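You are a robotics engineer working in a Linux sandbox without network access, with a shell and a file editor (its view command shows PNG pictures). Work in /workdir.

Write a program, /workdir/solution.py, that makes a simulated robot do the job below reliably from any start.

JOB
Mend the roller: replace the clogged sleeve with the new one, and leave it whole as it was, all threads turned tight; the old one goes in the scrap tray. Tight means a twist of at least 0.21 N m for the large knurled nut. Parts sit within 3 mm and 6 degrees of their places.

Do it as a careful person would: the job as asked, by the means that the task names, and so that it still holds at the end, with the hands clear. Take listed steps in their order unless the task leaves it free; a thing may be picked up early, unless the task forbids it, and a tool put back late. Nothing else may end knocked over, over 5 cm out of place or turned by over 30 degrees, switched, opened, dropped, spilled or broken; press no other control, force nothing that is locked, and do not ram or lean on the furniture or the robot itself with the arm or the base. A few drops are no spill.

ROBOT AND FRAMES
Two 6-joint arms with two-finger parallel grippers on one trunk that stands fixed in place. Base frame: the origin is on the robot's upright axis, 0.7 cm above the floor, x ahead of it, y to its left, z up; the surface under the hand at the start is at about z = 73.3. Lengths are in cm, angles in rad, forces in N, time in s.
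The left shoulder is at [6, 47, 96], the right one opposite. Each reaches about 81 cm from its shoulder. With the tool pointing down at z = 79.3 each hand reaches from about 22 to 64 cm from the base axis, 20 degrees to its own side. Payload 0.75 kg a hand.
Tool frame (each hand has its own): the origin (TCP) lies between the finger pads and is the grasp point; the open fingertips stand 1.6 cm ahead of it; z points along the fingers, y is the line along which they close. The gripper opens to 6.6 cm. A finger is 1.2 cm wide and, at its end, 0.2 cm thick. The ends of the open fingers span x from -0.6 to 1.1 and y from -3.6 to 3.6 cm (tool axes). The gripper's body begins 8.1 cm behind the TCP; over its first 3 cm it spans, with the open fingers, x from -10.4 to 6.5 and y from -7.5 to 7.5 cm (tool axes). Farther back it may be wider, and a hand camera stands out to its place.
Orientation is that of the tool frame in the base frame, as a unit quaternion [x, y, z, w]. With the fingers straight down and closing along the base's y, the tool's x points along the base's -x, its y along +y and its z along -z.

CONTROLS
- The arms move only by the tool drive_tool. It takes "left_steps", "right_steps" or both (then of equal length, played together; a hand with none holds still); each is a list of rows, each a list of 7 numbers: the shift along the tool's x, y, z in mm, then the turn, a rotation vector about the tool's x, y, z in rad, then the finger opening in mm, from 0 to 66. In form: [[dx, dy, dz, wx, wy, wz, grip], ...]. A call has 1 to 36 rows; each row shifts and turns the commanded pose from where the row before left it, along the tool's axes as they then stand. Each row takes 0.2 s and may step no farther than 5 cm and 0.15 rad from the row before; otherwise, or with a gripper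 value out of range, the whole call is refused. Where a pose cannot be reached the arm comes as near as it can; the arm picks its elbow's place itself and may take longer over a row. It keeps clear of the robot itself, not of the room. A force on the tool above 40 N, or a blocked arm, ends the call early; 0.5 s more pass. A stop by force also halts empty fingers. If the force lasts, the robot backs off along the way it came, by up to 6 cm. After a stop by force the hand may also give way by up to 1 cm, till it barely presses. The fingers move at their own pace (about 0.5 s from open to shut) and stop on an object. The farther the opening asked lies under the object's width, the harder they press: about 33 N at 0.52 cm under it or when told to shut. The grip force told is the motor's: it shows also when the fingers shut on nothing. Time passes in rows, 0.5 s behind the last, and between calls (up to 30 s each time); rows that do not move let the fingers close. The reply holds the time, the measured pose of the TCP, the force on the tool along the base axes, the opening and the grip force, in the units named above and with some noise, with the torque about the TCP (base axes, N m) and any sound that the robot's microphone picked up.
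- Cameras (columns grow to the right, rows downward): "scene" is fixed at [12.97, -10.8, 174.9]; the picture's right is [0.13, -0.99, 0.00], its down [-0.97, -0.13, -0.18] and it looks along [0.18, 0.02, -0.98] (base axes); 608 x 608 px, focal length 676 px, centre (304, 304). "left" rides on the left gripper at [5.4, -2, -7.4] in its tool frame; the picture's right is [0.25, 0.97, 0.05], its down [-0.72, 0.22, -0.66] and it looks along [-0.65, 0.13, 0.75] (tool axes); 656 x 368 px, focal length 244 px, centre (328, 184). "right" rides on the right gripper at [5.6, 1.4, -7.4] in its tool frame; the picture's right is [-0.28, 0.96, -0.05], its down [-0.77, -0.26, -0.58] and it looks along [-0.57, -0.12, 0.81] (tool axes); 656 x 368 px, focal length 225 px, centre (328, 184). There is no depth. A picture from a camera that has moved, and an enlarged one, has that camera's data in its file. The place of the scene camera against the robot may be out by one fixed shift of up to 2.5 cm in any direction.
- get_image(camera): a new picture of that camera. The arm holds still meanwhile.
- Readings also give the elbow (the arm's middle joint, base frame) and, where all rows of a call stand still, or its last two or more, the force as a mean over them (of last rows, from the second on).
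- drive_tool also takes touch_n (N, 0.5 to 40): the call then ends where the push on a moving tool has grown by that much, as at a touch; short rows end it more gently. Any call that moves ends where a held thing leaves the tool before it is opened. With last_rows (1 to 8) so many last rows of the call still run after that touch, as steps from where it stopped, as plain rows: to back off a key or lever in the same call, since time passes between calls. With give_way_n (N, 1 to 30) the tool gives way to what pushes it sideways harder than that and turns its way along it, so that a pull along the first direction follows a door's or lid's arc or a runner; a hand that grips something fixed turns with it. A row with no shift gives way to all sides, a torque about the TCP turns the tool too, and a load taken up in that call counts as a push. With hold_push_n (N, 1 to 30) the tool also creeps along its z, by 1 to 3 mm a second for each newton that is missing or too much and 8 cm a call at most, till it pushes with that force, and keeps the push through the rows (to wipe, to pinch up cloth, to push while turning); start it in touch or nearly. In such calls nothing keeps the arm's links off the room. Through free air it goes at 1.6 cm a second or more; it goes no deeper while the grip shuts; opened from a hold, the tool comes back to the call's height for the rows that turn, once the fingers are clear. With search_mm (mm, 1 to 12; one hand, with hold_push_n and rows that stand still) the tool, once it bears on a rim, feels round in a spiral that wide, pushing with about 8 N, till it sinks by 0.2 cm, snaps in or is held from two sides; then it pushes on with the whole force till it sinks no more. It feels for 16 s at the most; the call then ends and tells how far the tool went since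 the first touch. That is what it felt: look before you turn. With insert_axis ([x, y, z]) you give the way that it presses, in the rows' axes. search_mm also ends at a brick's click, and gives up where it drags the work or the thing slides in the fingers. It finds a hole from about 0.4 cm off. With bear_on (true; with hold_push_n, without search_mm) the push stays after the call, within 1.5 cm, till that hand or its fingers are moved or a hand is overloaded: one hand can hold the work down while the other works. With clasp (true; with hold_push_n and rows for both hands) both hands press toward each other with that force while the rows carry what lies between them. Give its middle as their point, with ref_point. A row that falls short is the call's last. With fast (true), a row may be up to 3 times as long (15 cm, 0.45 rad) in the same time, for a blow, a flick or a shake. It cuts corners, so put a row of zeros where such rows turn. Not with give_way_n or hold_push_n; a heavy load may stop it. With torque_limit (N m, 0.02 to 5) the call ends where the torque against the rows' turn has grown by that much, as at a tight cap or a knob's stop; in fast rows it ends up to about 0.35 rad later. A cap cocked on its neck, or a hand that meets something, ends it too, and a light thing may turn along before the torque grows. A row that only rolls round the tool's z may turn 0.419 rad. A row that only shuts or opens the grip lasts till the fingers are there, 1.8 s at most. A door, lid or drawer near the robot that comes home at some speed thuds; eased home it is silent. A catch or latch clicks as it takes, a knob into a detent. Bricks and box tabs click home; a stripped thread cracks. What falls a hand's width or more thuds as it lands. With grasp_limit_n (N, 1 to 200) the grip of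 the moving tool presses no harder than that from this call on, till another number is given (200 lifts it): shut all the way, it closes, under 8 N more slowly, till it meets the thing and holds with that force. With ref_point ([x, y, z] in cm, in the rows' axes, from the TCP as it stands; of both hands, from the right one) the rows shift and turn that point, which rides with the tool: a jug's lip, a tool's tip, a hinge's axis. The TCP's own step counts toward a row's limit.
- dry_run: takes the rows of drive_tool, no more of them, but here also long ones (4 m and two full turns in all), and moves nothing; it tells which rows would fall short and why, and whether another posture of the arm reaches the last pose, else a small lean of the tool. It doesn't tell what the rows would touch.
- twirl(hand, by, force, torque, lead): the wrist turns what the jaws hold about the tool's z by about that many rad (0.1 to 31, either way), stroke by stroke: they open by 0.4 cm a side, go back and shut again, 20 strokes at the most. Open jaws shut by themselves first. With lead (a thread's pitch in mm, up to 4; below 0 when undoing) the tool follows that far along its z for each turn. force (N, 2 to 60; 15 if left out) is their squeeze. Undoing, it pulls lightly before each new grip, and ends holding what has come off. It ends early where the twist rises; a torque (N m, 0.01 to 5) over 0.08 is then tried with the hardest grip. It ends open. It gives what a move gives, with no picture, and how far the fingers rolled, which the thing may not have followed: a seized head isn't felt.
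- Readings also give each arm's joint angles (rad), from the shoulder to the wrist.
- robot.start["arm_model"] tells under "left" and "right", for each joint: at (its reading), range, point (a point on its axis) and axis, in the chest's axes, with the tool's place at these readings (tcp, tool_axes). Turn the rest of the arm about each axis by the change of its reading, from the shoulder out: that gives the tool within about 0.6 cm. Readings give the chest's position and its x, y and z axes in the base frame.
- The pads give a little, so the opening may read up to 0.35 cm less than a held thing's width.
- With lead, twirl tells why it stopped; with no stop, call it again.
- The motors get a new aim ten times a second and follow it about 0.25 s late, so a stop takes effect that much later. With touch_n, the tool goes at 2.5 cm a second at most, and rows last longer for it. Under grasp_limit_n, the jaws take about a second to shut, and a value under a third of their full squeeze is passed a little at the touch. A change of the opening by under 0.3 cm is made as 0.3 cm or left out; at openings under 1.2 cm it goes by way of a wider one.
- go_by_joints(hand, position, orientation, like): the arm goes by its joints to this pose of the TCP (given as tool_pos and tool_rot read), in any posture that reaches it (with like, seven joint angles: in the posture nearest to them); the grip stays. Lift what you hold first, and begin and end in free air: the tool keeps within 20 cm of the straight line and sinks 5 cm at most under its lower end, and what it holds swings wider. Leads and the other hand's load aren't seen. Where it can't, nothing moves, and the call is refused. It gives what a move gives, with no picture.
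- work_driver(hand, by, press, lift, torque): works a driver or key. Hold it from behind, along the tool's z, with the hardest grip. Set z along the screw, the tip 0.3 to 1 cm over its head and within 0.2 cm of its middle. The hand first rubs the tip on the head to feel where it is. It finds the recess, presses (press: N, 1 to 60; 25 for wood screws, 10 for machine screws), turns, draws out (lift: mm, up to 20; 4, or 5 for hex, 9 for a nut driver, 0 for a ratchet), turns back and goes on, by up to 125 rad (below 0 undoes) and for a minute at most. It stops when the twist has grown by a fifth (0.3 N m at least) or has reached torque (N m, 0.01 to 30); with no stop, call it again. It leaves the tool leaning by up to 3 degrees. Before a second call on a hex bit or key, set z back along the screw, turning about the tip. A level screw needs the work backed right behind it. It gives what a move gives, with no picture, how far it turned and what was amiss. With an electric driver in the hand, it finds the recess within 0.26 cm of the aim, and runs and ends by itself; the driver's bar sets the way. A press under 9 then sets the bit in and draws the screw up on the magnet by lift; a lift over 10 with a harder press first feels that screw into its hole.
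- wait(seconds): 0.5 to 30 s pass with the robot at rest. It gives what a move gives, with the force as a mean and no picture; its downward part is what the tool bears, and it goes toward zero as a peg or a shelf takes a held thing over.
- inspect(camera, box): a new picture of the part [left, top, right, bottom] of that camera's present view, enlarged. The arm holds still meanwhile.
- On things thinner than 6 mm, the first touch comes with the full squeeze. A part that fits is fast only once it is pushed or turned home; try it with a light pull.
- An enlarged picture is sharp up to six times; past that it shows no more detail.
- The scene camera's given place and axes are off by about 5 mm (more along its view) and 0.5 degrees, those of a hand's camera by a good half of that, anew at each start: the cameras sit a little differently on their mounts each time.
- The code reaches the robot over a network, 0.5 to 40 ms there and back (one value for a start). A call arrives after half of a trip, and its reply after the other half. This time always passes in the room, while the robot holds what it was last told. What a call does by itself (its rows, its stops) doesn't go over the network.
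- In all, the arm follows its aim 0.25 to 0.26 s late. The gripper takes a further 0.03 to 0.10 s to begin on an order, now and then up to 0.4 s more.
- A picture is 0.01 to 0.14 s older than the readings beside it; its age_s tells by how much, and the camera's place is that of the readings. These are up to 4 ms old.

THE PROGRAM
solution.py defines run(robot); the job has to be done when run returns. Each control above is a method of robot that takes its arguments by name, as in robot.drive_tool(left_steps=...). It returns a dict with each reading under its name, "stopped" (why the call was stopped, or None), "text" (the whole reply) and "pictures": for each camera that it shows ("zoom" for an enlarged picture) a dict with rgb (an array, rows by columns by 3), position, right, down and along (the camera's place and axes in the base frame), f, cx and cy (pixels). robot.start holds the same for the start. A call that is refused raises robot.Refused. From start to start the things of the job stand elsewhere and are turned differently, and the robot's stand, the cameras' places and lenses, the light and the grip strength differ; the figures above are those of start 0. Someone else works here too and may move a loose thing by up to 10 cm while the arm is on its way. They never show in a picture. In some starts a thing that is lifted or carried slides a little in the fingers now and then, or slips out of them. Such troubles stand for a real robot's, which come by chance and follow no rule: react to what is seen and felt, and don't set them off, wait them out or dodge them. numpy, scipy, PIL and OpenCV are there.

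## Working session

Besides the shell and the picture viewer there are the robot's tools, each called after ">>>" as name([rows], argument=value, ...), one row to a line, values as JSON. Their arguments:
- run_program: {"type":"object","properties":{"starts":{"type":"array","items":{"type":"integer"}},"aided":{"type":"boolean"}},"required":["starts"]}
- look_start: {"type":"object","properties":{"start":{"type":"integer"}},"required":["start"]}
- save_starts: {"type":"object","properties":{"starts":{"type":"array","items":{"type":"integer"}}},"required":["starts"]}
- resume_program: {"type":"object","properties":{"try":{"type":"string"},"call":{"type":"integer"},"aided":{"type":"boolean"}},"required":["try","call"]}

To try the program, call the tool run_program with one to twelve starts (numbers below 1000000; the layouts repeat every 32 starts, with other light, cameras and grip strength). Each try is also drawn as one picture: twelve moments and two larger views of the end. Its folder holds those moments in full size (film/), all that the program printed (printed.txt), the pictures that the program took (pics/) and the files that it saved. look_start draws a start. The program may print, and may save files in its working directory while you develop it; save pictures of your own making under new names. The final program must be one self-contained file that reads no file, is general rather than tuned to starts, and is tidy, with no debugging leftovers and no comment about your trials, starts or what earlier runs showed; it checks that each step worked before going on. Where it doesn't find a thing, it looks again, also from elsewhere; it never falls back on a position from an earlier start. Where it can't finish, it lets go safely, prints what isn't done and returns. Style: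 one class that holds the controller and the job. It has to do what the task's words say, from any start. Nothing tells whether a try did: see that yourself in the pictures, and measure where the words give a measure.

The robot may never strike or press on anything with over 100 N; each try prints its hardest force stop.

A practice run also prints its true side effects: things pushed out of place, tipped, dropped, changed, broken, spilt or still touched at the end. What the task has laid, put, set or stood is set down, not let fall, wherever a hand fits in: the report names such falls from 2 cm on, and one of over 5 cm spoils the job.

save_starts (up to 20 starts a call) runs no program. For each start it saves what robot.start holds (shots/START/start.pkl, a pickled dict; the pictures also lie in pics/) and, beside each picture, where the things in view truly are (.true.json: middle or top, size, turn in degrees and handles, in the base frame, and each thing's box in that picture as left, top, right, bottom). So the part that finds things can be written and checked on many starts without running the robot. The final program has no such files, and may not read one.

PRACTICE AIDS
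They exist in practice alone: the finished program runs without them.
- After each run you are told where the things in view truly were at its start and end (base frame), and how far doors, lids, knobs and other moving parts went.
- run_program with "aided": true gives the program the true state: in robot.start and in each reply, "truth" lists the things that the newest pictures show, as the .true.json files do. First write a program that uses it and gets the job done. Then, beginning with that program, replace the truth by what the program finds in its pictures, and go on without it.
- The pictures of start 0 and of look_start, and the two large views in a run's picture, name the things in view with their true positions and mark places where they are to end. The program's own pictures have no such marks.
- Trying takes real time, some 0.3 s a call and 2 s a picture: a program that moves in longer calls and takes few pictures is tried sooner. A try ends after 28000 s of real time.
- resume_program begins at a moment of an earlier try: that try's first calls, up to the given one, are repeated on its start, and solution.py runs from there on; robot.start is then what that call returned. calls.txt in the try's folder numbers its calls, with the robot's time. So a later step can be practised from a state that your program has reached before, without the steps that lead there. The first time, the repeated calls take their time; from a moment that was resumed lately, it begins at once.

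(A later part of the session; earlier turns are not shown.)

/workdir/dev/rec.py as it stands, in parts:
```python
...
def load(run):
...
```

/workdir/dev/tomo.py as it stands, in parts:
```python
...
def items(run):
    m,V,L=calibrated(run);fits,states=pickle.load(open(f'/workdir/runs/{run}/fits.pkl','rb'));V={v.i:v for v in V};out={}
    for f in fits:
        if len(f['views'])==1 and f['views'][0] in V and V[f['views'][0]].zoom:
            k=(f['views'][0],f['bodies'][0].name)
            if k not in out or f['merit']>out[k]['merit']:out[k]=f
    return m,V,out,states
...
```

>>> run_program(starts=[144,145,146,147,148,149,150,151,152,153])

```text
start 144: the program ran to its end; ended at 2601 s after 2219 calls; force stops 0; side effects: rl worn is still touched; picture: runs/047_start144/film.png
truly, at the start (base frame, cm): blue end disc middle [51.0, 14.8, 81.0], turned -68.0 degrees; new sleeve middle [52.7, -0.1, 80.9], turned -61.0 degrees; blue end disc middle [51.0, 14.8, 91.6], turned -68.0 degrees; steel bush middle [51.0, 14.8, 93.5], turned -68.0 degrees; large knurled nut middle [51.0, 14.8, 95.2], turned -68.0 degrees; black tip cap middle [51.0, 14.8, 97.7], turned -68.0 degrees; clogged sleeve middle [51.0, 14.8, 86.3], turned -68.0 degrees; scrap top [37.3, -4.8, 75.9], turned 105.0 degrees; paint roller frame middle [47.8, 22.5, 86.6], turned -68.0 degrees; roller job board middle [45.2, 13.2, 75.1], turned -87.0 degrees
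truly, at the end (base frame, cm): blue end disc middle [51.0, 14.8, 81.0], turned -66.0 degrees; new sleeve middle [52.7, -0.1, 80.9], turned -61.0 degrees; blue end disc middle [33.5, 3.6, 76.7], turned -87.0 degrees; steel bush middle [41.5, 5.9, 76.2], turned 66.0 degrees; large knurled nut middle [37.3, 19.1, 76.6], turned 92.0 degrees; black tip cap middle [39.1, 11.6, 76.5], turned -74.0 degrees; clogged sleeve middle [20.9, 26.9, 79.6], turned -165.0 degrees; scrap top [37.3, -4.9, 75.9], turned 106.0 degrees
Trouble: the left hand is held up.
Trouble: the old sleeve sits askew in the fingers.
Trouble: the old sleeve is not where it was.
Trouble: the old sleeve is nowhere in sight.
Trouble: the old sleeve is nowhere in sight.
Trouble: the old sleeve is nowhere in sight.
Trouble: the old sleeve is nowhere in sight.
Trouble: the old sleeve is nowhere in sight.
Trouble: the old sleeve is nowhere in sight.
Trouble: the old sleeve is nowhere in sight.
Trouble: the old sleeve is nowhere in sight.
Trouble: the old sleeve is nowhere in sight.
Not done: fit the new sleeve, fit the disc, fit the bush, fit the nut, fit the cap, tighten the nut, scrap the old sleeve

start 145: the program ran to its end; ended at 1104 s after 934 calls; force stops 0; side effects: none; picture: runs/047_start145/film.png
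truly, at the start (base frame, cm): blue end disc middle [40.7, 7.5, 79.8], turned -103.0 degrees; new sleeve middle [52.1, 4.9, 79.7], turned -149.0 degrees; blue end disc middle [40.7, 7.5, 90.4], turned -103.0 degrees; steel bush middle [40.7, 7.5, 92.2], turned -103.0 degrees; large knurled nut middle [40.7, 7.5, 94.0], turned -127.0 degrees; black tip cap middle [40.7, 7.5, 96.4], turned -103.0 degrees; clogged sleeve middle [40.7, 7.5, 85.1], turned -103.0 degrees; scrap top [41.7, -20.6, 74.7], turned -110.0 degrees; paint roller frame middle [42.6, 15.6, 85.4], turned -103.0 degrees; roller job board middle [37.8, 5.4, 73.9], turned -97.0 degrees; scrap tray middle [41.7, -20.6, 75.5], turned -110.0 degrees
truly, at the end (base frame, cm): blue end disc middle [40.5, 7.7, 79.8], turned -105.0 degrees; new sleeve middle [40.5, 7.8, 85.1], turned -141.0 degrees; blue end disc middle [40.5, 7.7, 90.4], turned -46.0 degrees; steel bush middle [40.5, 7.7, 92.2], turned -92.0 degrees; large knurled nut middle [40.5, 7.7, 93.9], turned 40.0 degrees; black tip cap middle [40.5, 7.7, 96.4], turned -104.0 degrees; clogged sleeve middle [41.6, -20.6, 80.1], turned -14.0 degrees; scrap top [41.7, -20.5, 74.7], turned -110.0 degrees
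The roller is mended, and the old sleeve is in the scrap tray.

start 146: the program ran to its end; ended at 1136 s after 961 calls; force stops 0; side effects: none; picture: runs/047_start146/film.png
truly, at the start (base frame, cm): blue end disc middle [40.9, 3.9, 79.3], turned -99.0 degrees; new sleeve middle [52.9, -17.6, 79.2], turned 78.0 degrees; blue end disc middle [40.9, 3.9, 89.2], turned -99.0 degrees; steel bush middle [40.9, 3.9, 90.9], turned -99.0 degrees; large knurled nut middle [40.9, 3.9, 92.7], turned 15.0 degrees; black tip cap middle [40.9, 3.9, 94.9], turned -99.0 degrees; clogged sleeve middle [40.9, 3.9, 84.2], turned -99.0 degrees; scrap top [38.2, -12.2, 74.6], turned 113.0 degrees; paint roller frame middle [42.0, 11.6, 84.5], turned -99.0 degrees; roller job board middle [39.5, 0.8, 73.8], turned -88.0 degrees; scrap tray middle [38.2, -12.2, 75.4], turned 113.0 degrees
truly, at the end (base frame, cm): blue end disc middle [40.8, 4.0, 79.3], turned -104.0 degrees; new sleeve middle [40.8, 4.0, 84.2], turned 100.0 degrees; blue end disc middle [40.8, 4.0, 89.2], turned -99.0 degrees; steel bush middle [40.8, 3.9, 90.9], turned -104.0 degrees; large knurled nut middle [40.7, 4.0, 92.5], turned -55.0 degrees; black tip cap middle [40.7, 4.0, 94.9], turned -101.0 degrees; clogged sleeve middle [38.2, -12.1, 79.6], turned -99.0 degrees; scrap top [38.2, -12.2, 74.6], turned 113.0 degrees
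The roller is mended, and the old sleeve is in the scrap tray.

start 147: the program ran to its end; ended at 1112 s after 913 calls; force stops 0; side effects: none; picture: runs/047_start147/film.png
truly, at the start (base frame, cm): new sleeve middle [48.8, -16.7, 81.1], turned -47.0 degrees; blue end disc middle [42.2, 8.2, 91.5], turned -103.0 degrees; steel bush middle [42.2, 8.2, 93.3], turned -103.0 degrees; large knurled nut middle [42.2, 8.2, 95.0], turned -103.0 degrees; black tip cap middle [42.2, 8.2, 97.5], turned -103.0 degrees; clogged sleeve middle [42.2, 8.2, 86.4], turned -103.0 degrees; scrap top [33.0, -13.3, 76.2], turned 92.0 degrees; paint roller frame middle [44.0, 16.2, 86.6], turned -103.0 degrees; scrap tray middle [33.0, -13.3, 77.0], turned 92.0 degrees; roller job board middle [40.7, 5.2, 75.3], turned -94.0 degrees
truly, at the end (base frame, cm): new sleeve middle [42.0, 8.3, 86.3], turned -111.0 degrees; blue end disc middle [42.0, 8.2, 91.5], turned -146.0 degrees; steel bush middle [42.0, 8.3, 93.3], turned -114.0 degrees; large knurled nut middle [41.9, 8.2, 95.0], turned -5.0 degrees; black tip cap middle [41.9, 8.2, 97.5], turned -105.0 degrees; clogged sleeve middle [32.9, -13.6, 81.5], turned -115.0 degrees; scrap top [33.0, -13.3, 76.2], turned 92.0 degrees
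The roller is mended, and the old sleeve is in the scrap tray.

start 148: the program ran to its end; ended at 1326 s after 1088 calls; force stops 0; side effects: none; picture: runs/047_start148/film.png
truly, at the start (base frame, cm): new sleeve middle [45.8, -18.2, 80.6], turned -179.0 degrees; blue end disc middle [39.3, 2.3, 91.1], turned -94.0 degrees; steel bush middle [39.3, 2.3, 92.9], turned -94.0 degrees; large knurled nut middle [39.3, 2.3, 94.6], turned 25.0 degrees; black tip cap middle [39.3, 2.3, 97.1], turned -94.0 degrees; clogged sleeve middle [39.3, 2.3, 85.9], turned -94.0 degrees; scrap top [32.1, -19.7, 75.7], turned 95.0 degrees; paint roller frame middle [39.9, 10.5, 86.1], turned -94.0 degrees; scrap tray middle [32.1, -19.7, 76.5], turned 95.0 degrees; roller job board middle [38.1, 0.1, 74.8], turned -87.0 degrees
truly, at the end (base frame, cm): blue end disc middle [38.6, 2.4, 80.7], turned -98.0 degrees; new sleeve middle [38.7, 2.5, 85.9], turned -160.0 degrees; blue end disc middle [38.6, 2.4, 91.1], turned -98.0 degrees; steel bush middle [38.6, 2.3, 92.9], turned -95.0 degrees; large knurled nut middle [38.6, 2.3, 94.6], turned -79.0 degrees; black tip cap middle [38.6, 2.3, 97.1], turned -105.0 degrees; clogged sleeve middle [32.0, -19.6, 81.0], turned -132.0 degrees; scrap top [32.2, -19.6, 75.7], turned 95.0 degrees
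The roller is mended, and the old sleeve is in the scrap tray.

start 149: the program ran to its end; ended at 1321 s after 1159 calls; force stops 0; side effects: none; picture: runs/047_start149/film.png
truly, at the start (base frame, cm): blue end disc middle [39.8, 0.7, 78.8], turned -99.0 degrees; new sleeve middle [41.3, -30.7, 78.7], turned -36.0 degrees; blue end disc middle [39.8, 0.7, 88.3], turned -99.0 degrees; steel bush middle [39.8, 0.7, 89.9], turned -99.0 degrees; large knurled nut middle [39.8, 0.7, 91.5], turned -99.0 degrees; black tip cap middle [39.8, 0.7, 93.8], turned -99.0 degrees; clogged sleeve middle [39.8, 0.7, 83.6], turned -99.0 degrees; scrap top [26.5, -19.2, 74.3], turned -91.0 degrees; scrap tray middle [26.5, -19.2, 75.0], turned -91.0 degrees; roller job board middle [34.7, -1.2, 73.5], turned -96.0 degrees; paint roller frame middle [41.0, 8.1, 83.8], turned -99.0 degrees
truly, at the end (base frame, cm): blue end disc middle [38.0, 0.8, 78.8], turned -105.0 degrees; new sleeve middle [38.0, 0.8, 83.6], turned -8.0 degrees; blue end disc middle [38.1, 0.8, 88.3], turned -106.0 degrees; steel bush middle [38.0, 0.7, 89.9], turned -108.0 degrees; large knurled nut middle [38.0, 0.7, 91.5], turned -97.0 degrees; black tip cap middle [38.0, 0.7, 93.8], turned -100.0 degrees; clogged sleeve middle [26.8, -19.1, 79.1], turned -119.0 degrees; scrap top [26.6, -19.2, 74.3], turned -91.0 degrees
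Trouble: the disc is not where it was.
The roller is mended, and the old sleeve is in the scrap tray.

start 150: the program ran to its end; ended at 1199 s after 933 calls; force stops 0; side effects: none; picture: runs/047_start150/film.png
truly, at the start (base frame, cm): new sleeve middle [46.4, 1.7, 79.0], turned -137.0 degrees; blue end disc middle [37.1, 10.1, 88.5], turned -103.0 degrees; steel bush middle [37.1, 10.1, 90.1], turned -103.0 degrees; large knurled nut middle [37.1, 10.1, 91.7], turned -103.0 degrees; black tip cap middle [37.1, 10.1, 93.9], turned -103.0 degrees; clogged sleeve middle [37.1, 10.1, 83.8], turned -103.0 degrees; scrap top [31.9, -14.1, 74.5], turned -31.0 degrees; paint roller frame middle [38.8, 17.4, 84.0], turned -103.0 degrees; scrap tray middle [31.9, -14.1, 75.3], turned -31.0 degrees; roller job board middle [34.7, 7.5, 73.7], turned -96.0 degrees
truly, at the end (base frame, cm): new sleeve middle [36.7, 10.2, 83.8], turned -132.0 degrees; blue end disc middle [36.7, 10.2, 88.5], turned -104.0 degrees; steel bush middle [36.7, 10.1, 90.1], turned -107.0 degrees; large knurled nut middle [36.6, 10.2, 91.6], turned -97.0 degrees; black tip cap middle [36.6, 10.2, 93.9], turned -106.0 degrees; clogged sleeve middle [32.2, -14.4, 79.3], turned -111.0 degrees; scrap top [32.0, -14.1, 74.5], turned -31.0 degrees
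The roller is mended, and the old sleeve is in the scrap tray.

start 151: the program ran to its end; ended at 1379 s after 1206 calls; force stops 0; side effects: none; picture: runs/047_start151/film.png
truly, at the start (base frame, cm): blue end disc middle [42.8, 6.5, 80.4], turned -83.0 degrees; new sleeve middle [49.9, -16.6, 80.3], turned -19.0 degrees; blue end disc middle [42.8, 6.5, 90.4], turned -83.0 degrees; steel bush middle [42.8, 6.5, 92.1], turned -83.0 degrees; large knurled nut middle [42.8, 6.5, 94.0], turned 120.0 degrees; black tip cap middle [42.8, 6.5, 96.2], turned -83.0 degrees; clogged sleeve middle [42.8, 6.5, 85.4], turned -83.0 degrees; scrap top [32.8, -14.7, 75.5], turned 91.0 degrees; paint roller frame middle [41.9, 14.3, 85.6], turned -83.0 degrees; scrap tray middle [32.8, -14.7, 76.4], turned 91.0 degrees; roller job board middle [38.3, 5.8, 74.7], turned -86.0 degrees
truly, at the end (base frame, cm): blue end disc middle [42.1, 6.5, 80.4], turned -89.0 degrees; new sleeve middle [42.2, 6.6, 85.4], turned -95.0 degrees; blue end disc middle [42.1, 6.5, 90.4], turned -91.0 degrees; steel bush middle [42.1, 6.5, 92.1], turned -94.0 degrees; large knurled nut middle [42.1, 6.5, 93.8], turned -58.0 degrees; black tip cap middle [42.1, 6.5, 96.2], turned -82.0 degrees; clogged sleeve middle [33.3, -14.9, 80.7], turned -102.0 degrees; scrap top [32.8, -14.6, 75.5], turned 91.0 degrees
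The roller is mended, and the old sleeve is in the scrap tray.

start 152: the program ran to its end; ended at 1258 s after 1015 calls; force stops 0; side effects: none; picture: runs/047_start152/film.png
truly, at the start (base frame, cm): blue end disc middle [42.5, 7.9, 80.5], turned -54.0 degrees; new sleeve middle [57.9, 4.2, 80.4], turned -79.0 degrees; blue end disc middle [42.5, 7.9, 91.0], turned -54.0 degrees; steel bush middle [42.5, 7.9, 92.8], turned -54.0 degrees; large knurled nut middle [42.5, 7.9, 94.5], turned -54.0 degrees; black tip cap middle [42.5, 7.9, 97.0], turned -54.0 degrees; clogged sleeve middle [42.5, 7.9, 85.7], turned -54.0 degrees; scrap top [49.0, -10.8, 75.4], turned 132.0 degrees; paint roller frame middle [37.6, 14.6, 86.0], turned -54.0 degrees; roller job board middle [40.5, 5.9, 74.6], turned -43.0 degrees; roller leaflet middle [55.4, 35.1, 87.5], turned -40.0 degrees; scrap tray middle [49.0, -10.8, 76.2], turned 132.0 degrees
truly, at the end (base frame, cm): blue end disc middle [42.6, 7.9, 80.5], turned -55.0 degrees; new sleeve middle [42.7, 7.8, 85.7], turned -87.0 degrees; blue end disc middle [42.6, 7.8, 91.0], turned -57.0 degrees; steel bush middle [42.5, 7.9, 92.8], turned -178.0 degrees; large knurled nut middle [42.5, 7.9, 94.5], turned -110.0 degrees; black tip cap middle [42.5, 7.9, 97.0], turned -58.0 degrees; clogged sleeve middle [49.4, -10.9, 80.8], turned 7.0 degrees; scrap top [49.0, -10.8, 75.4], turned 132.0 degrees; roller leaflet middle [55.4, 35.1, 87.5], turned -40.0 degrees
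The roller is mended, and the old sleeve is in the scrap tray.

start 153: the program ran to its end; ended at 1104 s after 910 calls; force stops 0; side effects: none; picture: runs/047_start153/film.png
truly, at the start (base frame, cm): blue end disc middle [43.3, 6.5, 80.0], turned -90.0 degrees; new sleeve middle [55.6, 2.2, 79.9], turned -170.0 degrees; blue end disc middle [43.3, 6.5, 90.1], turned -90.0 degrees; steel bush middle [43.3, 6.5, 91.8], turned -90.0 degrees; large knurled nut middle [43.3, 6.5, 93.5], turned -90.0 degrees; black tip cap middle [43.3, 6.5, 95.9], turned -90.0 degrees; clogged sleeve middle [43.3, 6.5, 85.0], turned -90.0 degrees; scrap top [37.9, -8.2, 75.1], turned 83.0 degrees; scrap tray middle [37.9, -8.2, 75.9], turned 83.0 degrees; paint roller frame middle [43.3, 14.5, 85.3], turned -90.0 degrees; roller job board middle [41.6, 2.9, 74.3], turned -88.0 degrees
truly, at the end (base frame, cm): blue end disc middle [43.2, 6.5, 80.0], turned -84.0 degrees; new sleeve middle [43.2, 6.5, 85.0], turned -158.0 degrees; blue end disc middle [43.2, 6.5, 90.1], turned -69.0 degrees; steel bush middle [43.2, 6.5, 91.8], turned -91.0 degrees; large knurled nut middle [43.1, 6.5, 93.5], turned 11.0 degrees; black tip cap middle [43.1, 6.5, 95.9], turned -90.0 degrees; clogged sleeve middle [37.9, -8.4, 80.3], turned -97.0 degrees; scrap top [37.9, -8.3, 75.1], turned 83.0 degrees
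The roller is mended, and the old sleeve is in the scrap tray.
```

View /workdir/runs/047_start144/film.png

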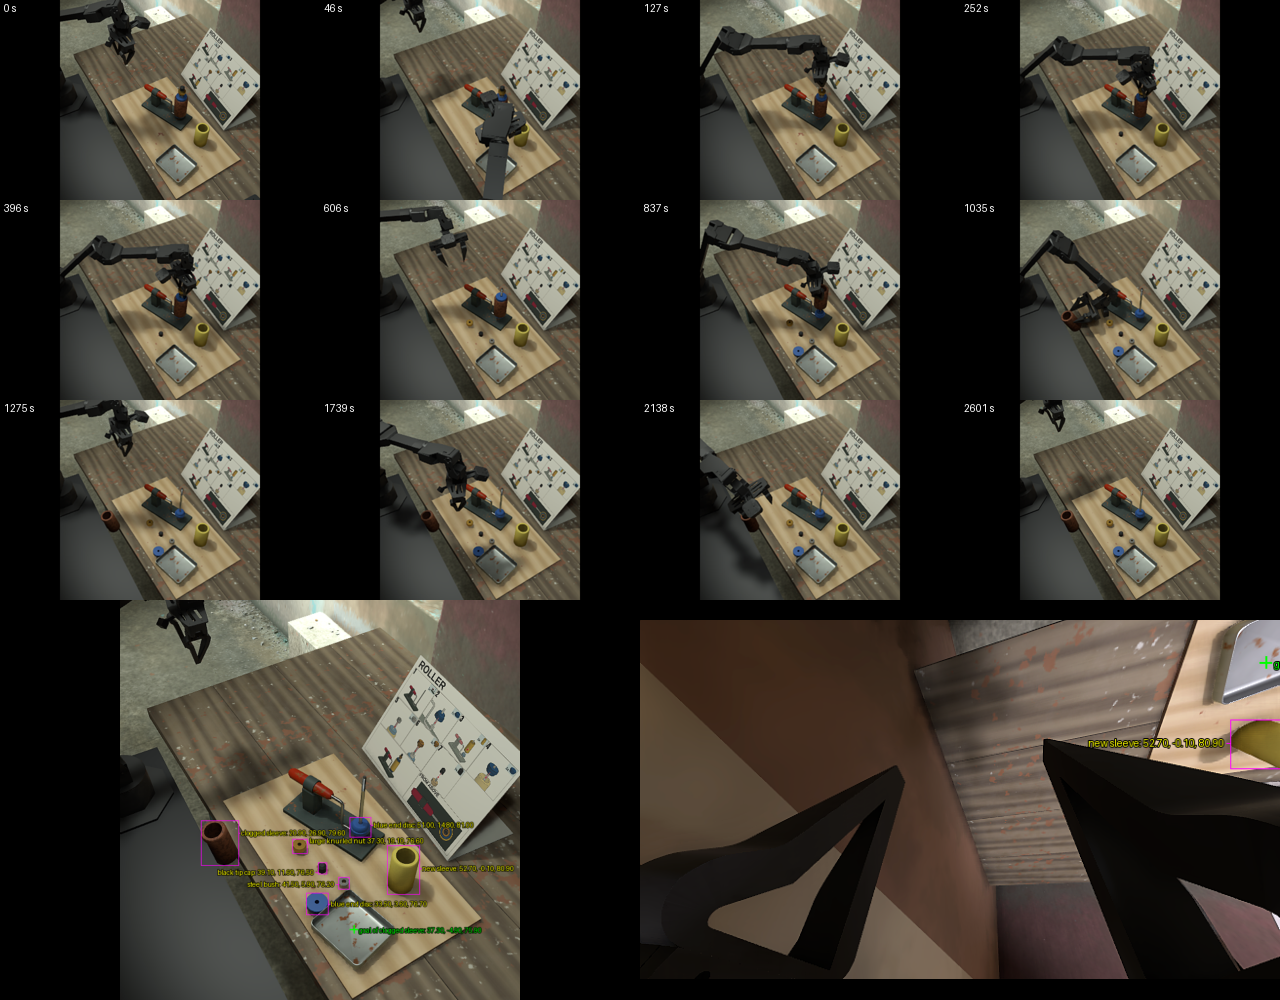

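```bash
cd /workdir/runs/047_start144; ls; ls film; ls pics | grep png | wc -l; ls pics | grep png | sed -n 40,110p | tr '\n' ' '; awk '$1>430 && $1<640' calls.txt | awk '{printf "%s:%s ", $1, substr($4,1,1)}'; head -3 calls.txt
```

```text
calls.txt
film
film.png
pics
printed.txt
solution.py
00_0s.png
01_46s.png
02_127s.png
03_252s.png
04_396s.png
05_606s.png
06_837s.png
07_1035s.png
08_1275s.png
09_1739s.png
10_2138s.png
11_2601s.png
459
1058_left.png 1062_left.png 1065_left.png 1068_zoom.png 1072_zoom.png 1079_zoom.png 1085_zoom.png 1089_zoom.png 1093_zoom.png 1097_zoom.png 1104_zoom.png 1107_zoom.png 1110_zoom.png 1118_zoom.png 1122_zoom.png 1125_zoom.png 1129_zoom.png 1136_zoom.png 1139_zoom.png 1146_zoom.png 1150_zoom.png 1154_left.png 1157_left.png 115_zoom.png 1161_left.png 1165_left.png 1168_left.png 1172_left.png 1175_left.png 1179_left.png 1186_right.png 1189_right.png 1193_right.png 1197_right.png 1200_right.png 1204_right.png 1207_right.png 1210_right.png 1213_zoom.png 1220_zoom.png 1224_zoom.png 1228_zoom.png 122_zoom.png 1232_zoom.png 1236_zoom.png 1241_zoom.png 1248_zoom.png 1251_zoom.png 1254_zoom.png 1261_zoom.png 1265_zoom.png 1269_zoom.png 1273_zoom.png 1280_zoom.png 1283_zoom.png 1290_zoom.png 1294_zoom.png 1298_left.png 1301_left.png 1306_left.png 1310_left.png 1314_left.png 1318_left.png 1321_left.png 1324_left.png 1331_right.png 1334_right.png 1338_right.png 1342_right.png 1346_right.png 1350_right.png 431:g 432:g 433:g 434:w 435:g 436:g 437:w 438:g 439:g 440:w 441:g 442:g 443:g 444:g 445:g 446:g 447:w 448:g 449:g 450:w 451:g 452:g 453:g 454:w 455:g 456:g 457:g 458:w 459:g 460:g 461:w 462:g 463:g 464:g 465:w 466:g 467:g 468:w 469:g 470:g 471:w 472:g 473:g 474:g 475:w 476:i 477:g 478:w 479:i 480:g 481:g 482:g 483:g 484:g 485:g 486:w 487:i 488:g 489:w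 490:g 491:g 492:w 493:g 494:g 495:g 496:w 497:g 498:g 499:g 500:w 501:g 502:g 503:w 504:g 505:g 506:g 507:w 508:g 509:g 510:w 511:g 512:g 513:w 514:g 515:g 516:g 517:g 518:g 519:g 520:w 521:g 522:g 523:w 524:g 525:g 526:g 527:w 528:g 529:g 530:g 531:w 532:g 533:g 534:g 535:w 536:g 537:g 538:g 539:w 540:g 541:g 542:w 543:g 544:g 545:w 546:g 547:g 548:g 549:w 550:i 551:g 552:g 553:g 554:g 555:g 556:g 557:w 558:i 559:g 560:w 561:i 562:d 563:g 564:g 565:g 566:w 567:i 568:d 569:w 570:i 571:d 572:d 573:d 574:d 575:d 576:d 577:d 578:d 579:d 580:d 581:d 582:d 583:d 584:d 585:d 586:d 587:d 588:d 589:d 590:d 591:d 592:d 593:d 594:d 595:d 596:d 597:d 598:d 599:d 600:w 601:i 602:g 603:g 604:g 605:g 606:g 607:w 608:i 609:d 610:d 611:d 612:d 613:d 614:d 615:d 616:d 617:d 618:d 619:d 620:d 621:d 622:d 623:d 624:d 625:d 626:w 627:i 628:d 629:g 630:g 631:g 632:w 633:i 634:d 635:d 636:d 637:w 638:i 639:d 1 1.7 s go_by_joints
2 2.6 s go_by_joints
3 4.4 s go_by_joints
```

```bash
cd /workdir/runs/047_start144; awk '$1>=639 && $1<900' calls.txt | awk '{printf "%s:%s%s ", $1, substr($4,1,2), ($4=="inspect")?"@"int($2):""}'; cat > /workdir/dev/pm.py <<'E'
import sys,glob,cv2,numpy as np,re
d,a,b=sys.argv[1],int(sys.argv[2]),int(sys.argv[3]);kind=sys.argv[4] if len(sys.argv)>4 else 'zoom'
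F=sorted((int(re.findall(r'(\d+)_\w+\.png',f)[0]),f) for f in glob.glob(f'/workdir/runs/{d}/pics/*{kind}.png'))
ims=[]
for i,f in F:
    if a<=i<=b:
        im=cv2.resize(cv2.imread(f),(320,180),interpolation=cv2.INTER_AREA);im=(255*(im/255.)**.7).astype(np.uint8);cv2.putText(im,str(i),(3,16),0,.6,(0,255,255),2);ims.append(im)
ims=ims[:24];ims+=[0*ims[0]]*(-len(ims)%4)
cv2.imwrite('/workdir/dev/m.png',np.vstack([np.hstack(ims[k:k+4]) for k in range(0,len(ims),4)]))
E
python3 /workdir/dev/pm.py 047_start144 630 800
```

```text
639:dr 640:dr 641:dr 642:dr 643:dr 644:dr 645:dr 646:dr 647:dr 648:dr 649:dr 650:dr 651:dr 652:dr 653:dr 654:dr 655:dr 656:dr 657:dr 658:dr 659:dr 660:dr 661:dr 662:dr 663:dr 664:dr 665:dr 666:dr 667:dr 668:wa 669:in@849 670:go 671:go 672:go 673:go 674:go 675:wa 676:in@856 677:dr 678:dr 679:dr 680:dr 681:go 682:go 683:go 684:dr 685:dr 686:dr 687:dr 688:dr 689:dr 690:dr 691:dr 692:dr 693:dr 694:dr 695:dr 696:dr 697:dr 698:dr 699:dr 700:dr 701:dr 702:dr 703:dr 704:dr 705:dr 706:dr 707:dr 708:dr 709:dr 710:dr 711:go 712:go 713:wa 714:in@896 715:go 716:wa 717:in@898 718:go 719:wa 720:in@901 721:go 722:go 723:wa 724:in@905 725:go 726:go 727:wa 728:in@910 729:go 730:go 731:wa 732:in@916 733:go 734:wa 735:ge 736:go 737:wa 738:ge 739:go 740:go 741:wa 742:ge 743:go 744:go 745:wa 746:ge 747:go 748:wa 749:ge 750:go 751:go 752:wa 753:ge 754:go 755:wa 756:ge 757:go 758:wa 759:ge 760:go 761:go 762:go 763:go 764:go 765:wa 766:ge 767:go 768:wa 769:ge 770:go 771:go 772:wa 773:ge 774:go 775:go 776:wa 777:ge 778:go 779:wa 780:ge 781:go 782:go 783:wa 784:ge 785:go 786:wa 787:ge 788:go 789:wa 790:ge 791:go 792:wa 793:in@983 794:go 795:go 796:go 797:go 798:go 799:wa 800:in@991 801:go 802:go 803:wa 804:in@995 805:dr 806:go 807:go 808:go 809:wa 810:in@1003 811:dr 812:wa 813:in@1005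 814:dr 815:dr 816:dr 817:dr 818:dr 819:dr 820:wa 821:in@1014 822:go 823:go 824:go 825:go 826:wa 827:in@1020 828:dr 829:dr 830:dr 831:dr 832:dr 833:dr 834:dr 835:dr 836:dr 837:dr 838:dr 839:dr 840:dr 841:dr 842:dr 843:dr 844:dr 845:wa 846:in@1040 847:dr 848:dr 849:dr 850:go 851:go 852:go 853:go 854:wa 855:in@1050 856:go 857:wa 858:in@1052 859:go 860:wa 861:in@1055 862:go 863:go 864:wa 865:in@1059 866:go 867:go 868:wa 869:in@1064 870:go 871:go 872:go 873:go 874:go 875:wa 876:in@1072 877:go 878:wa 879:ge 880:go 881:wa 882:ge 883:go 884:go 885:wa 886:ge 887:go 888:go 889:wa 890:ge 891:go 892:go 893:wa 894:ge 895:go 896:go 897:wa 898:ge 899:go 
```

View /workdir/dev/m.png

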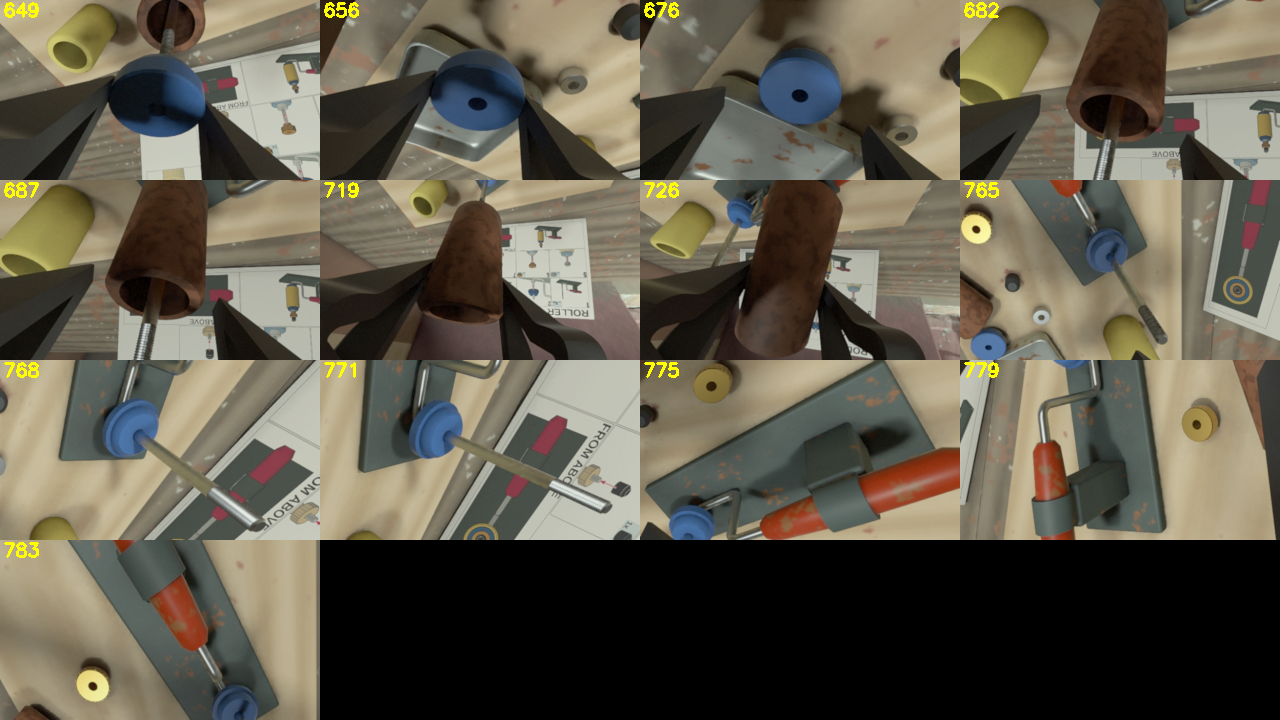

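```bash
cd /workdir; python3 dev/pm.py 047_start144 840 935; python3 - <<'E'
import json
for i in(687,719,726):
    j=json.load(open(f'/workdir/runs/047_start144/pics/{i}_zoom.json'));print(i,{k:v for k,v in j.items() if k in('position','along','right')})
E
```

```text
687 {'position': [42.17, 18.92, 97.94], 'right': [0.2325, 0.9707, -0.0598], 'along': [0.7738, -0.222, -0.5933]}
719 {'position': [43.71, 18.23, 112.11], 'right': [0.2244, 0.9722, -0.0659], 'along': [0.7788, -0.2195, -0.5875]}
726 {'position': [40.85, 29.19, 96.92], 'right': [0.2227, 0.9703, -0.0944], 'along': [0.8495, -0.2406, -0.4696]}
```

View /workdir/dev/m.png

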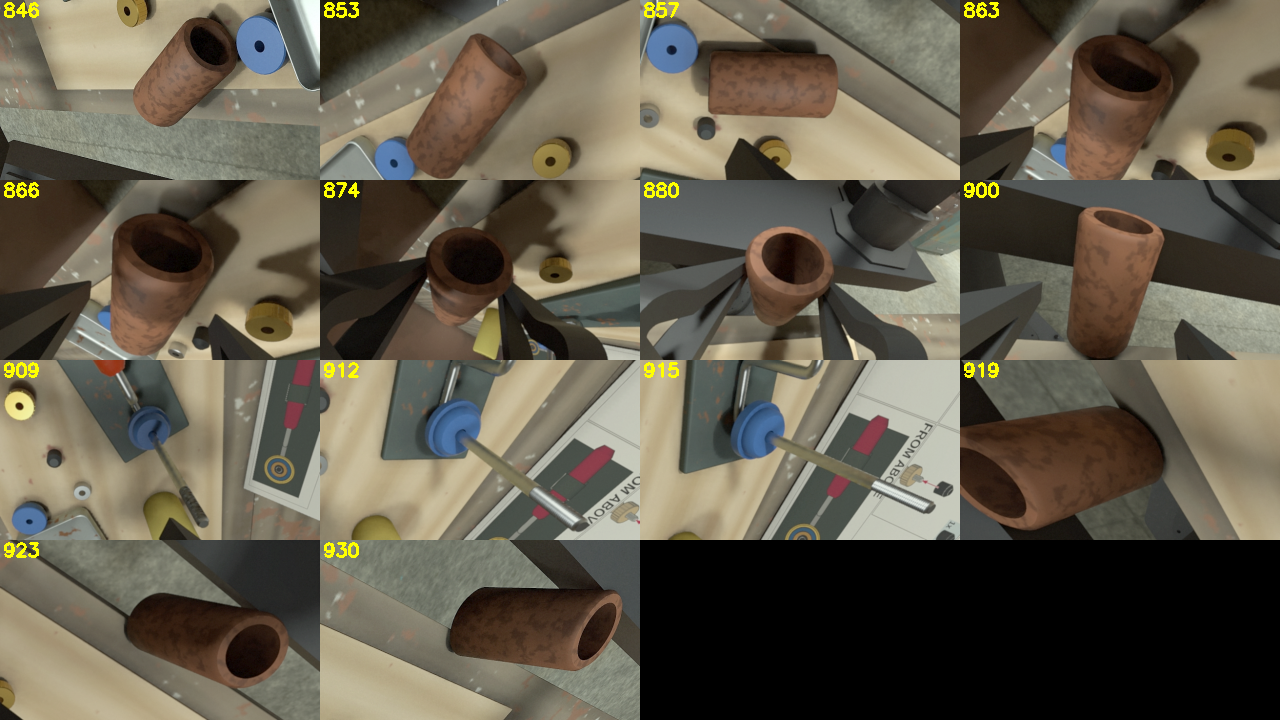

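```bash
cd /workdir; cat dev/un.py; sed -n 30,60p dev/off.py; sed -n 1,100p src/45_find.py
```

```text
import pickle,numpy as np,glob,re,sys
sys.path.insert(0,'.')
import solution as S
for d in sorted(sum((glob.glob(f'runs/{r}_start*') for r in sys.argv[1:]),[])):
    try:F,St=pickle.load(open(d+'/fits.pkl','rb'));L=pickle.load(open(d+'/log.pkl','rb'))
    except Exception as e:continue
    on=False;out=[]
    for l in open(d+'/out.txt'):
        if l.startswith('>'):on=l.startswith('>unscrew')
        if not on:continue
        m=re.search(r'#(\d+)(?:\+(\d+))?',l)
        if 'roll' in l and '-5.20' in l:
            i=int(m[1]);k=max(j for j in St if j<i)
            f=[x for x in F if x['views']==[k]];b=max(f,key=lambda x:x['merit'])['bodies'][0]
            ax=St[k]['things']['axle'];out.append('%.2f'%(b.foot[2]-ax.foot[2]-11*ax.size[2]))
        if l.strip().startswith('press'):
            if 'RAISED' in l:out.append('X');continue
            i,n=int(m[1]),int(m[2]);h='left' if 'left' in l else 'right'
            out.append('[%s n%d Fz%d]'%(re.search(r'=(\S+)',l)[1],n,min(L[j][2][h+'_wrist_force'][2] for j in range(i,i+n))))
    print(d[5:],'s%.2f'%ax.size[2],' '.join(out))
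    P=m.outline_in_sight(v,bodies)[0]
    if len(P)<10:return None
    p=project(v,P);c=(p.min(0)+p.max(0))/2;k=size/(np.ptp(p,axis=0).max()*pad+10)
    M=np.array([[k,0,size/2-k*c[0]],[0,k,size/2-k*c[1]]]);im=cv2.warpAffine(gam(v.rgb,g),M,(size,size),flags=cv2.INTER_CUBIC)
    for x,y in np.rint(p*k+M[:,2]).astype(int):im[y,x]=(0,255,0)
    return im
def state(r,i):
    L=pickle.load(open(f'/workdir/runs/{r}/log.pkl','rb'));m=RollerMender(types.SimpleNamespace(start=L[0][2]));K=pickle.load(open(f'/workdir/runs/{r}/keep.pkl','rb'));V=K.pop('views')
    vars(m).update(pickle.loads(K[min(K,key=lambda k:abs(k-i))][1]));m.overview=[types.SimpleNamespace(**dict(w,arm=m.arms[w['arm']=='right'])) for w in V];return m
np.set_printoptions(precision=2,suppress=True,linewidth=200)
def survey_of(r):
    L=pickle.load(open(f'/workdir/runs/{r}/log.pkl','rb'));m=RollerMender(types.SimpleNamespace(start=L[0][2]));V=[]
    F=sorted([f for f in glob.glob(f'/workdir/runs/{r}/pics/*.png') if not f.split('/')[-1].startswith('000')],key=lambda f:int(f.split('/')[-1].split('_')[0]))
    m.table,A=pickle.load(open(f'/workdir/runs/{r}/cal.pkl','rb'));m.board=m.table+.9
    for a,x in zip(m.arms,A):a.flaws,a.camera_shift,a.camera_turn=x
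    for i,(n,k,d) in enumerate(L[:70]):
        if 'left_tool_pos' in d:m.read(d)
        if n=='get_image' and len(V)<16:
            p=dict(next(iter(d['pictures'].values())),rgb=cv2.imread(F[len(V)])[...,::-1]);V.append(m.make_view(m.arms[k['camera']=='right'],p))
    m.overview=V;return m,V,truth(L,60)
def pics_from(r,m,i,n):
    d='/workdir/runs/'+r;L=pickle.load(open(d+'/log.pkl','rb'));F=sorted([f for f in glob.glob(d+'/pics/*.png') if not f.split('/')[-1].startswith('000')],key=lambda f:int(f.split('/')[-1].split('_')[0]))
    I=[i for i,(n,k,x) in enumerate(L) if i for p in (x.get('pictures') or {})];file=dict(zip(I[::-1],F[::-1]));V=[]
    for j in range(i,len(L)):
        nm,k,x=L[j]
        if 'left_tool_pos' in x:m.read(x)
        if nm in('get_image','inspect'):
            V.append(m.make_view(m.arms[k['camera']=='right'],dict(next(iter(x['pictures'].values())),rgb=cv2.imread(file[j])[...,::-1])))
            if len(V)==n:break
    return V,truth(L,j+1)

    # ------------------------------------------------------------------ finding things

    def likeness(self, views, name, height, earlier=()):
        """Map of how much the pictures show a thing's hue at a height, and differ from earlier ones if given."""
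        total, count = np.zeros(MAP_SHAPE, np.float32), np.full(MAP_SHAPE, 3.0 if earlier else 0.5, np.float32)
        leeway = np.maximum(0.35, np.abs(HUES[name]) / 2)
        for view, old_view in zip_longest(views, earlier):
            picture, shown = self.from_above(view, height)
            level = np.log(picture + np.float32(6))
            alike = np.exp(-length((level[..., ::2] - level[..., 1:2] - HUES[name]) / leeway) ** 2)
            if old_view:
                old_picture, was_shown = self.from_above(old_view, height)
                now, then = (cv2.GaussianBlur(np.log(each + np.float32(12)), (0, 0), 1)
                             for each in (picture, old_picture))
                change = now - now.clip(cv2.erode(then, np.ones((5, 5))), cv2.dilate(then, np.ones((5, 5))))
                alike, shown = (0.2 + alike) * np.tanh(2 * length(change)), shown * was_shown
            total += shown * alike
            count += shown
        return total / count

    def blobs(self, likeness, radius, count, possible=True):
        """The spots on the board's level where a map stands out most against its surroundings."""
        inner, outer = (cv2.blur(likeness, (int(width * radius / MAP_CELL),) * 2) for width in (1.7, 3.2))
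        contrast = np.where(possible, inner - 0.8 * outer, -1)
        for _ in range(count):
            cell = cv2.minMaxLoc(contrast)[3]
            cv2.circle(contrast, cell, int((1 + radius) / MAP_CELL), -1, -1)
            yield map_points(np.array(cell, float), self.board)

    def best_guess(self, views, guesses, reaches, **freedom):
        """Fit each guess, a list of bodies, roughly, and the better ones finely. Returns merit and bodies."""
        guesses = sorted(guesses, key=lambda bodies: -self.fit(views, bodies, reaches[:1], **freedom))[:4]
        return max(((self.fit(views, bodies, reaches, **freedom), bodies) for bodies in guesses),
                   key=lambda each: each[0])

    def accept(self, merit, bodies, least):
        """Take over fitted poses if the fit is good enough."""
        if merit >= least:
            for body in bodies:
                vars(self.things.setdefault(body.name, body)).update(vars(body))
        return merit >= least

    def rollers(self, spots):
        """Guesses of the roller standing at the spots, with and without a sleeve that is in doubt."""
        scale = self.things["axle"].size[2] if self.measured else 1.0
        stacks = [self.stack] + [[name] for name in self.doubtful if "sleeve" in name and not self.stack]
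        return [[make_body(name, spot + ROUND[name][2] * scale * UP, scale) for name in ["axle", "lower disc", *stack]]
                for spot, stack in product(spots, stacks)]

    def find_frame(self, views, least=0.1):
        """Find the axle by the colours on it or around its last place, and the stand's direction by the red handle."""
        if self.measured:
            spots = [self.things["stand"].foot + [x, y, 0] for x, y in product(np.linspace(-10, 10, 9), repeat=2)]
        else:
            spots = self.blobs(self.likeness(views, "disc", self.board + 16)
                               + self.likeness(views, "old sleeve", self.board + 9), 2.4, 4)
        merit, roller = self.best_guess(views, self.rollers(spots), (1.8, 0.8, 0.5), scale=0.04 * (not self.measured),
                                        shift=(0.8, 0.8, 0.1 if self.measured else 0.6))
        scale = roller[0].size[2]
        base = roller[0].foot - ROUND["axle"][2] * scale * UP
        ways = about(2, np.arange(0, 2 * np.pi, 0.03))
        cells = ((base + np.arange(8, 17, 0.5)[:, None, None] * ways[..., 0])[..., :2] - MAP_CORNER) / MAP_CELL
        handle = cv2.blur(self.likeness(views, "handle", base[2] + 10), (9, 9))
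        way = ways[cv2.remap(handle, np.float32(cells[..., ::-1]), None, cv2.INTER_LINEAR).mean(0).argmax()]
        return self.accept(merit, roller + [make_body("stand", base, scale, way)], least)

    def find_tray(self, views):
        sizes = dict(scale=0.04, stretch=0.04)
        points = map_grid(self.board)
        possible = (inset(self.board_rim, points) > 2) & (distance(self.things["stand"], points) > 3)
        spots = self.blobs(self.likeness(views, "tray", self.board + 1), 6.0, 5, possible)
        guesses = [[make_body("tray", spot, axes=about(2, yaw))] for spot in spots for yaw in np.arange(0, 3.1, 0.39)]
        rough = self.best_guess(views, guesses, (2.5, 1.2, 0.7), shift=(1, 1, 0), spin=0.2 * UP, **sizes)[1][0]
        guesses = [[make_body("tray", rough.foot + [x, y, 0], axes=about(2, yaw) @ rough.axes)]
                   for x, y, yaw in product(range(-2, 3), range(-2, 3), (0, np.pi / 2))]
        return self.accept(*self.best_guess(views, guesses, (1.1, 0.7, 0.7), shift=(0.5, 0.5, 0.1), spin=0.02 * UP,
                                            **sizes), 0.15)

    def find_sleeve(self, views):
        name = "new sleeve"
        likeness = sum(self.likeness(views, name, self.board + height) for height in (3, 8))
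        spots = self.blobs(likeness, 2.7, 4, inset(self.board_rim, map_grid(self.board)) > -6)
        guesses = [[make_body(name, spot, self.things["axle"].size[2])] for spot in spots]
        return self.accept(*self.best_guess(views, guesses, (2.0, 0.8, 0.5), shift=(1, 1, 0.3)), 0.15)

    def find_board(self, views):
        """Find the outline of the board under the stand: first as a whole, then edge by edge."""
        stand = self.things["stand"]
        freedom = dict(shift=(1.5, 1.5, 0), spin=0.05 * UP, scale=0.03, stretch=0.03)
        guesses = [[make_body("board", stand.foot + stand.axes @ [x, y, 0], axes=about(2, yaw) @ stand.axes)]
                   for x, y, yaw in product((-4, 0), np.linspace(-7.5, 7.5, 6), np.linspace(-0.3, 0.3, 5))]
        merit, (board,) = self.best_guess(views, guesses, (3.5, 2.0, 1.0), **freedom)
        for way, side in product(np.eye(3)[:2], (-1, 1)):
            guesses = [[make_body("board", board.foot + side * step * board.axes @ way,
                                  board.size + step * way / (way @ RIMS["board"]), board.axes)]
                       for step in np.linspace(-3, 3, 13)]
            merit, (board,) = self.best_guess(views, guesses, (1.0,), **freedom)
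        self.board_rim = board if merit > 0.1 else None
        return self.board_rim
```

>>> save_starts(starts=[144,145,146,147,148,149,150,151,152,153,134,135,136,137,138,139,140,141,142,143])

```text
shots/144: start.pkl, pics/000_scene.true.json, pics/000_right.true.json, pics/000_left.true.json
shots/145: start.pkl, pics/000_scene.true.json, pics/000_right.true.json, pics/000_left.true.json
shots/146: start.pkl, pics/000_scene.true.json, pics/000_right.true.json, pics/000_left.true.json
shots/147: start.pkl, pics/000_scene.true.json, pics/000_right.true.json, pics/000_left.true.json
shots/148: start.pkl, pics/000_scene.true.json, pics/000_right.true.json, pics/000_left.true.json
shots/149: start.pkl, pics/000_scene.true.json, pics/000_right.true.json, pics/000_left.true.json
shots/150: start.pkl, pics/000_scene.true.json, pics/000_right.true.json, pics/000_left.true.json
shots/151: start.pkl, pics/000_scene.true.json, pics/000_right.true.json, pics/000_left.true.json
shots/152: start.pkl, pics/000_scene.true.json, pics/000_right.true.json, pics/000_left.true.json
shots/153: start.pkl, pics/000_scene.true.json, pics/000_right.true.json, pics/000_left.true.json
shots/134: start.pkl, pics/000_scene.true.json, pics/000_right.true.json, pics/000_left.true.json
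shots/135: start.pkl, pics/000_scene.true.json, pics/000_right.true.json, pics/000_left.true.json
shots/136: start.pkl, pics/000_scene.true.json, pics/000_right.true.json, pics/000_left.true.json
shots/137: start.pkl, pics/000_scene.true.json, pics/000_right.true.json, pics/000_left.true.json
shots/138: start.pkl, pics/000_scene.true.json, pics/000_right.true.json, pics/000_left.true.json
shots/139: start.pkl, pics/000_scene.true.json, pics/000_right.true.json, pics/000_left.true.json
shots/140: start.pkl, pics/000_scene.true.json, pics/000_right.true.json, pics/000_left.true.json
shots/141: start.pkl, pics/000_scene.true.json, pics/000_right.true.json, pics/000_left.true.json
shots/142: start.pkl, pics/000_scene.true.json, pics/000_right.true.json, pics/000_left.true.json
shots/143: start.pkl, pics/000_scene.true.json, pics/000_right.true.json, pics/000_left.true.json
```

>>> save_starts(starts=[100,101,102,103,104,105,106,107,108,109])

```text
shots/100: start.pkl, pics/000_scene.true.json, pics/000_right.true.json, pics/000_left.true.json
shots/101: start.pkl, pics/000_scene.true.json, pics/000_right.true.json, pics/000_left.true.json
shots/102: start.pkl, pics/000_scene.true.json, pics/000_right.true.json, pics/000_left.true.json
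shots/103: start.pkl, pics/000_scene.true.json, pics/000_right.true.json, pics/000_left.true.json
shots/104: start.pkl, pics/000_scene.true.json, pics/000_right.true.json, pics/000_left.true.json
shots/105: start.pkl, pics/000_scene.true.json, pics/000_right.true.json, pics/000_left.true.json
shots/106: start.pkl, pics/000_scene.true.json, pics/000_right.true.json, pics/000_left.true.json
shots/107: start.pkl, pics/000_scene.true.json, pics/000_right.true.json, pics/000_left.true.json
shots/108: start.pkl, pics/000_scene.true.json, pics/000_right.true.json, pics/000_left.true.json
shots/109: start.pkl, pics/000_scene.true.json, pics/000_right.true.json, pics/000_left.true.json
```

```bash
cd /workdir; ls shots/144 shots/144/pics; ls runs/047_start144/pics | sort -n | head -44 | tr '\n' ' '; cat runs/047_start144/pics/005_left.json; ls -d runs/0[34]* | tr '\n' ' ' | sed 's/runs\///g; s/_start/:/g'; sed -n 120,140p src/40_survey.py; df -h . | tail -1
```

```text
shots/144:
pics
start.pkl

shots/144/pics:
000_left.json
000_left.png
000_left.true.json
000_right.json
000_right.png
000_right.true.json
000_scene.json
000_scene.png
000_scene.true.json
000_left.json 000_left.png 000_right.json 000_right.png 000_scene.json 000_scene.png 006_left.json 006_left.png 009_left.json 009_left.png 013_left.json 013_left.png 016_left.json 016_left.png 020_left.json 020_left.png 023_left.json 023_left.png 027_left.json 027_left.png 030_left.json 030_left.png 035_right.json 035_right.png 039_right.json 039_right.png 042_right.json 042_right.png 046_right.json 046_right.png 049_right.json 049_right.png 053_right.json 053_right.png 056_right.json 056_right.png 060_right.json 060_right.png 068_zoom.json 068_zoom.png 072_zoom.json 072_zoom.png 076_zoom.json 076_zoom.png 030:12 030:13 030:14 030:16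 030:17 030:18 030:19 030:20 031:43 031:44 031:45 031:46 031:47 031:48 031:49 031:50 031:51 031:52 032:44 033:44 034:44 035:43 035:44 035:46 035:52 035:53 035:54 035:55 035:56 035:57 035:58 036:59 036:60 036:62 036:63 036:64 036:65 036:67 036:70 036:73 036:93 037:100 037:101 037:102 037:103 037:104 037:105 037:106 037:107 037:108 037:109 038:102 038:108 038:46 038:56 038:63 038:65 039:110 039:111 039:112 039:113 039:114 039:115 039:116 039:117 039:118 039:119 040:112 040:120 040:121 040:122 040:123 040:124 040:125 040:126 040:127 040:128 041:112 041:124 041:129 041:130 041:131 041:132 041:133 041:46 042:134 042:135 042:136 042:137 042:138 042:139 042:140 042:141 042:142 042:143 043:138 043:139 043:143 044:104 044:111 044:117 044:122 044:125 044:143 045:104 045:113 045:120 045:131 046:107 046:112 046:135 046:138 046:139 046:143 047:144 047:145 047:146 047:147 047:148 047:149 047:150 047:151 047:152 047:153             tries.append((self.fit([view], [fingers], (reach, 0.3, 0.15, 0.15), shift=0.4), fingers.foot))
        seen_at = max(tries, key=lambda each: each[0])[1]
        view.arm.camera_shift = view.arm.camera_shift + (position - seen_at) @ axes

    def calibrate(self, views):
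        """Learn where hands and cameras truly are. Returns how many spots of each picture agree with the others."""
        self.board_rim = None
        for arm in self.arms:
            self.fit_fingers([view for view in views if view.arm is arm])
        self.locate_views(views)
        self.adjust(views, self.coarse_matches(views), (4.0, 1.5, 0.5, 0.25))
        self.adjust(views, self.fine_matches(views), (0.4, 0.15))
        if self.find_frame(views, 0.05):
            self.find_board(views)
        self.adjust(views, self.fine_matches(views), (0.6, 0.3, 0.15))
        return self.adjust(views, self.fine_matches(views), (0.12,))
/dev/vda        252G   11G   71G  14% /cat: runs/047_start144/pics/005_left.json: No such file or directory
```

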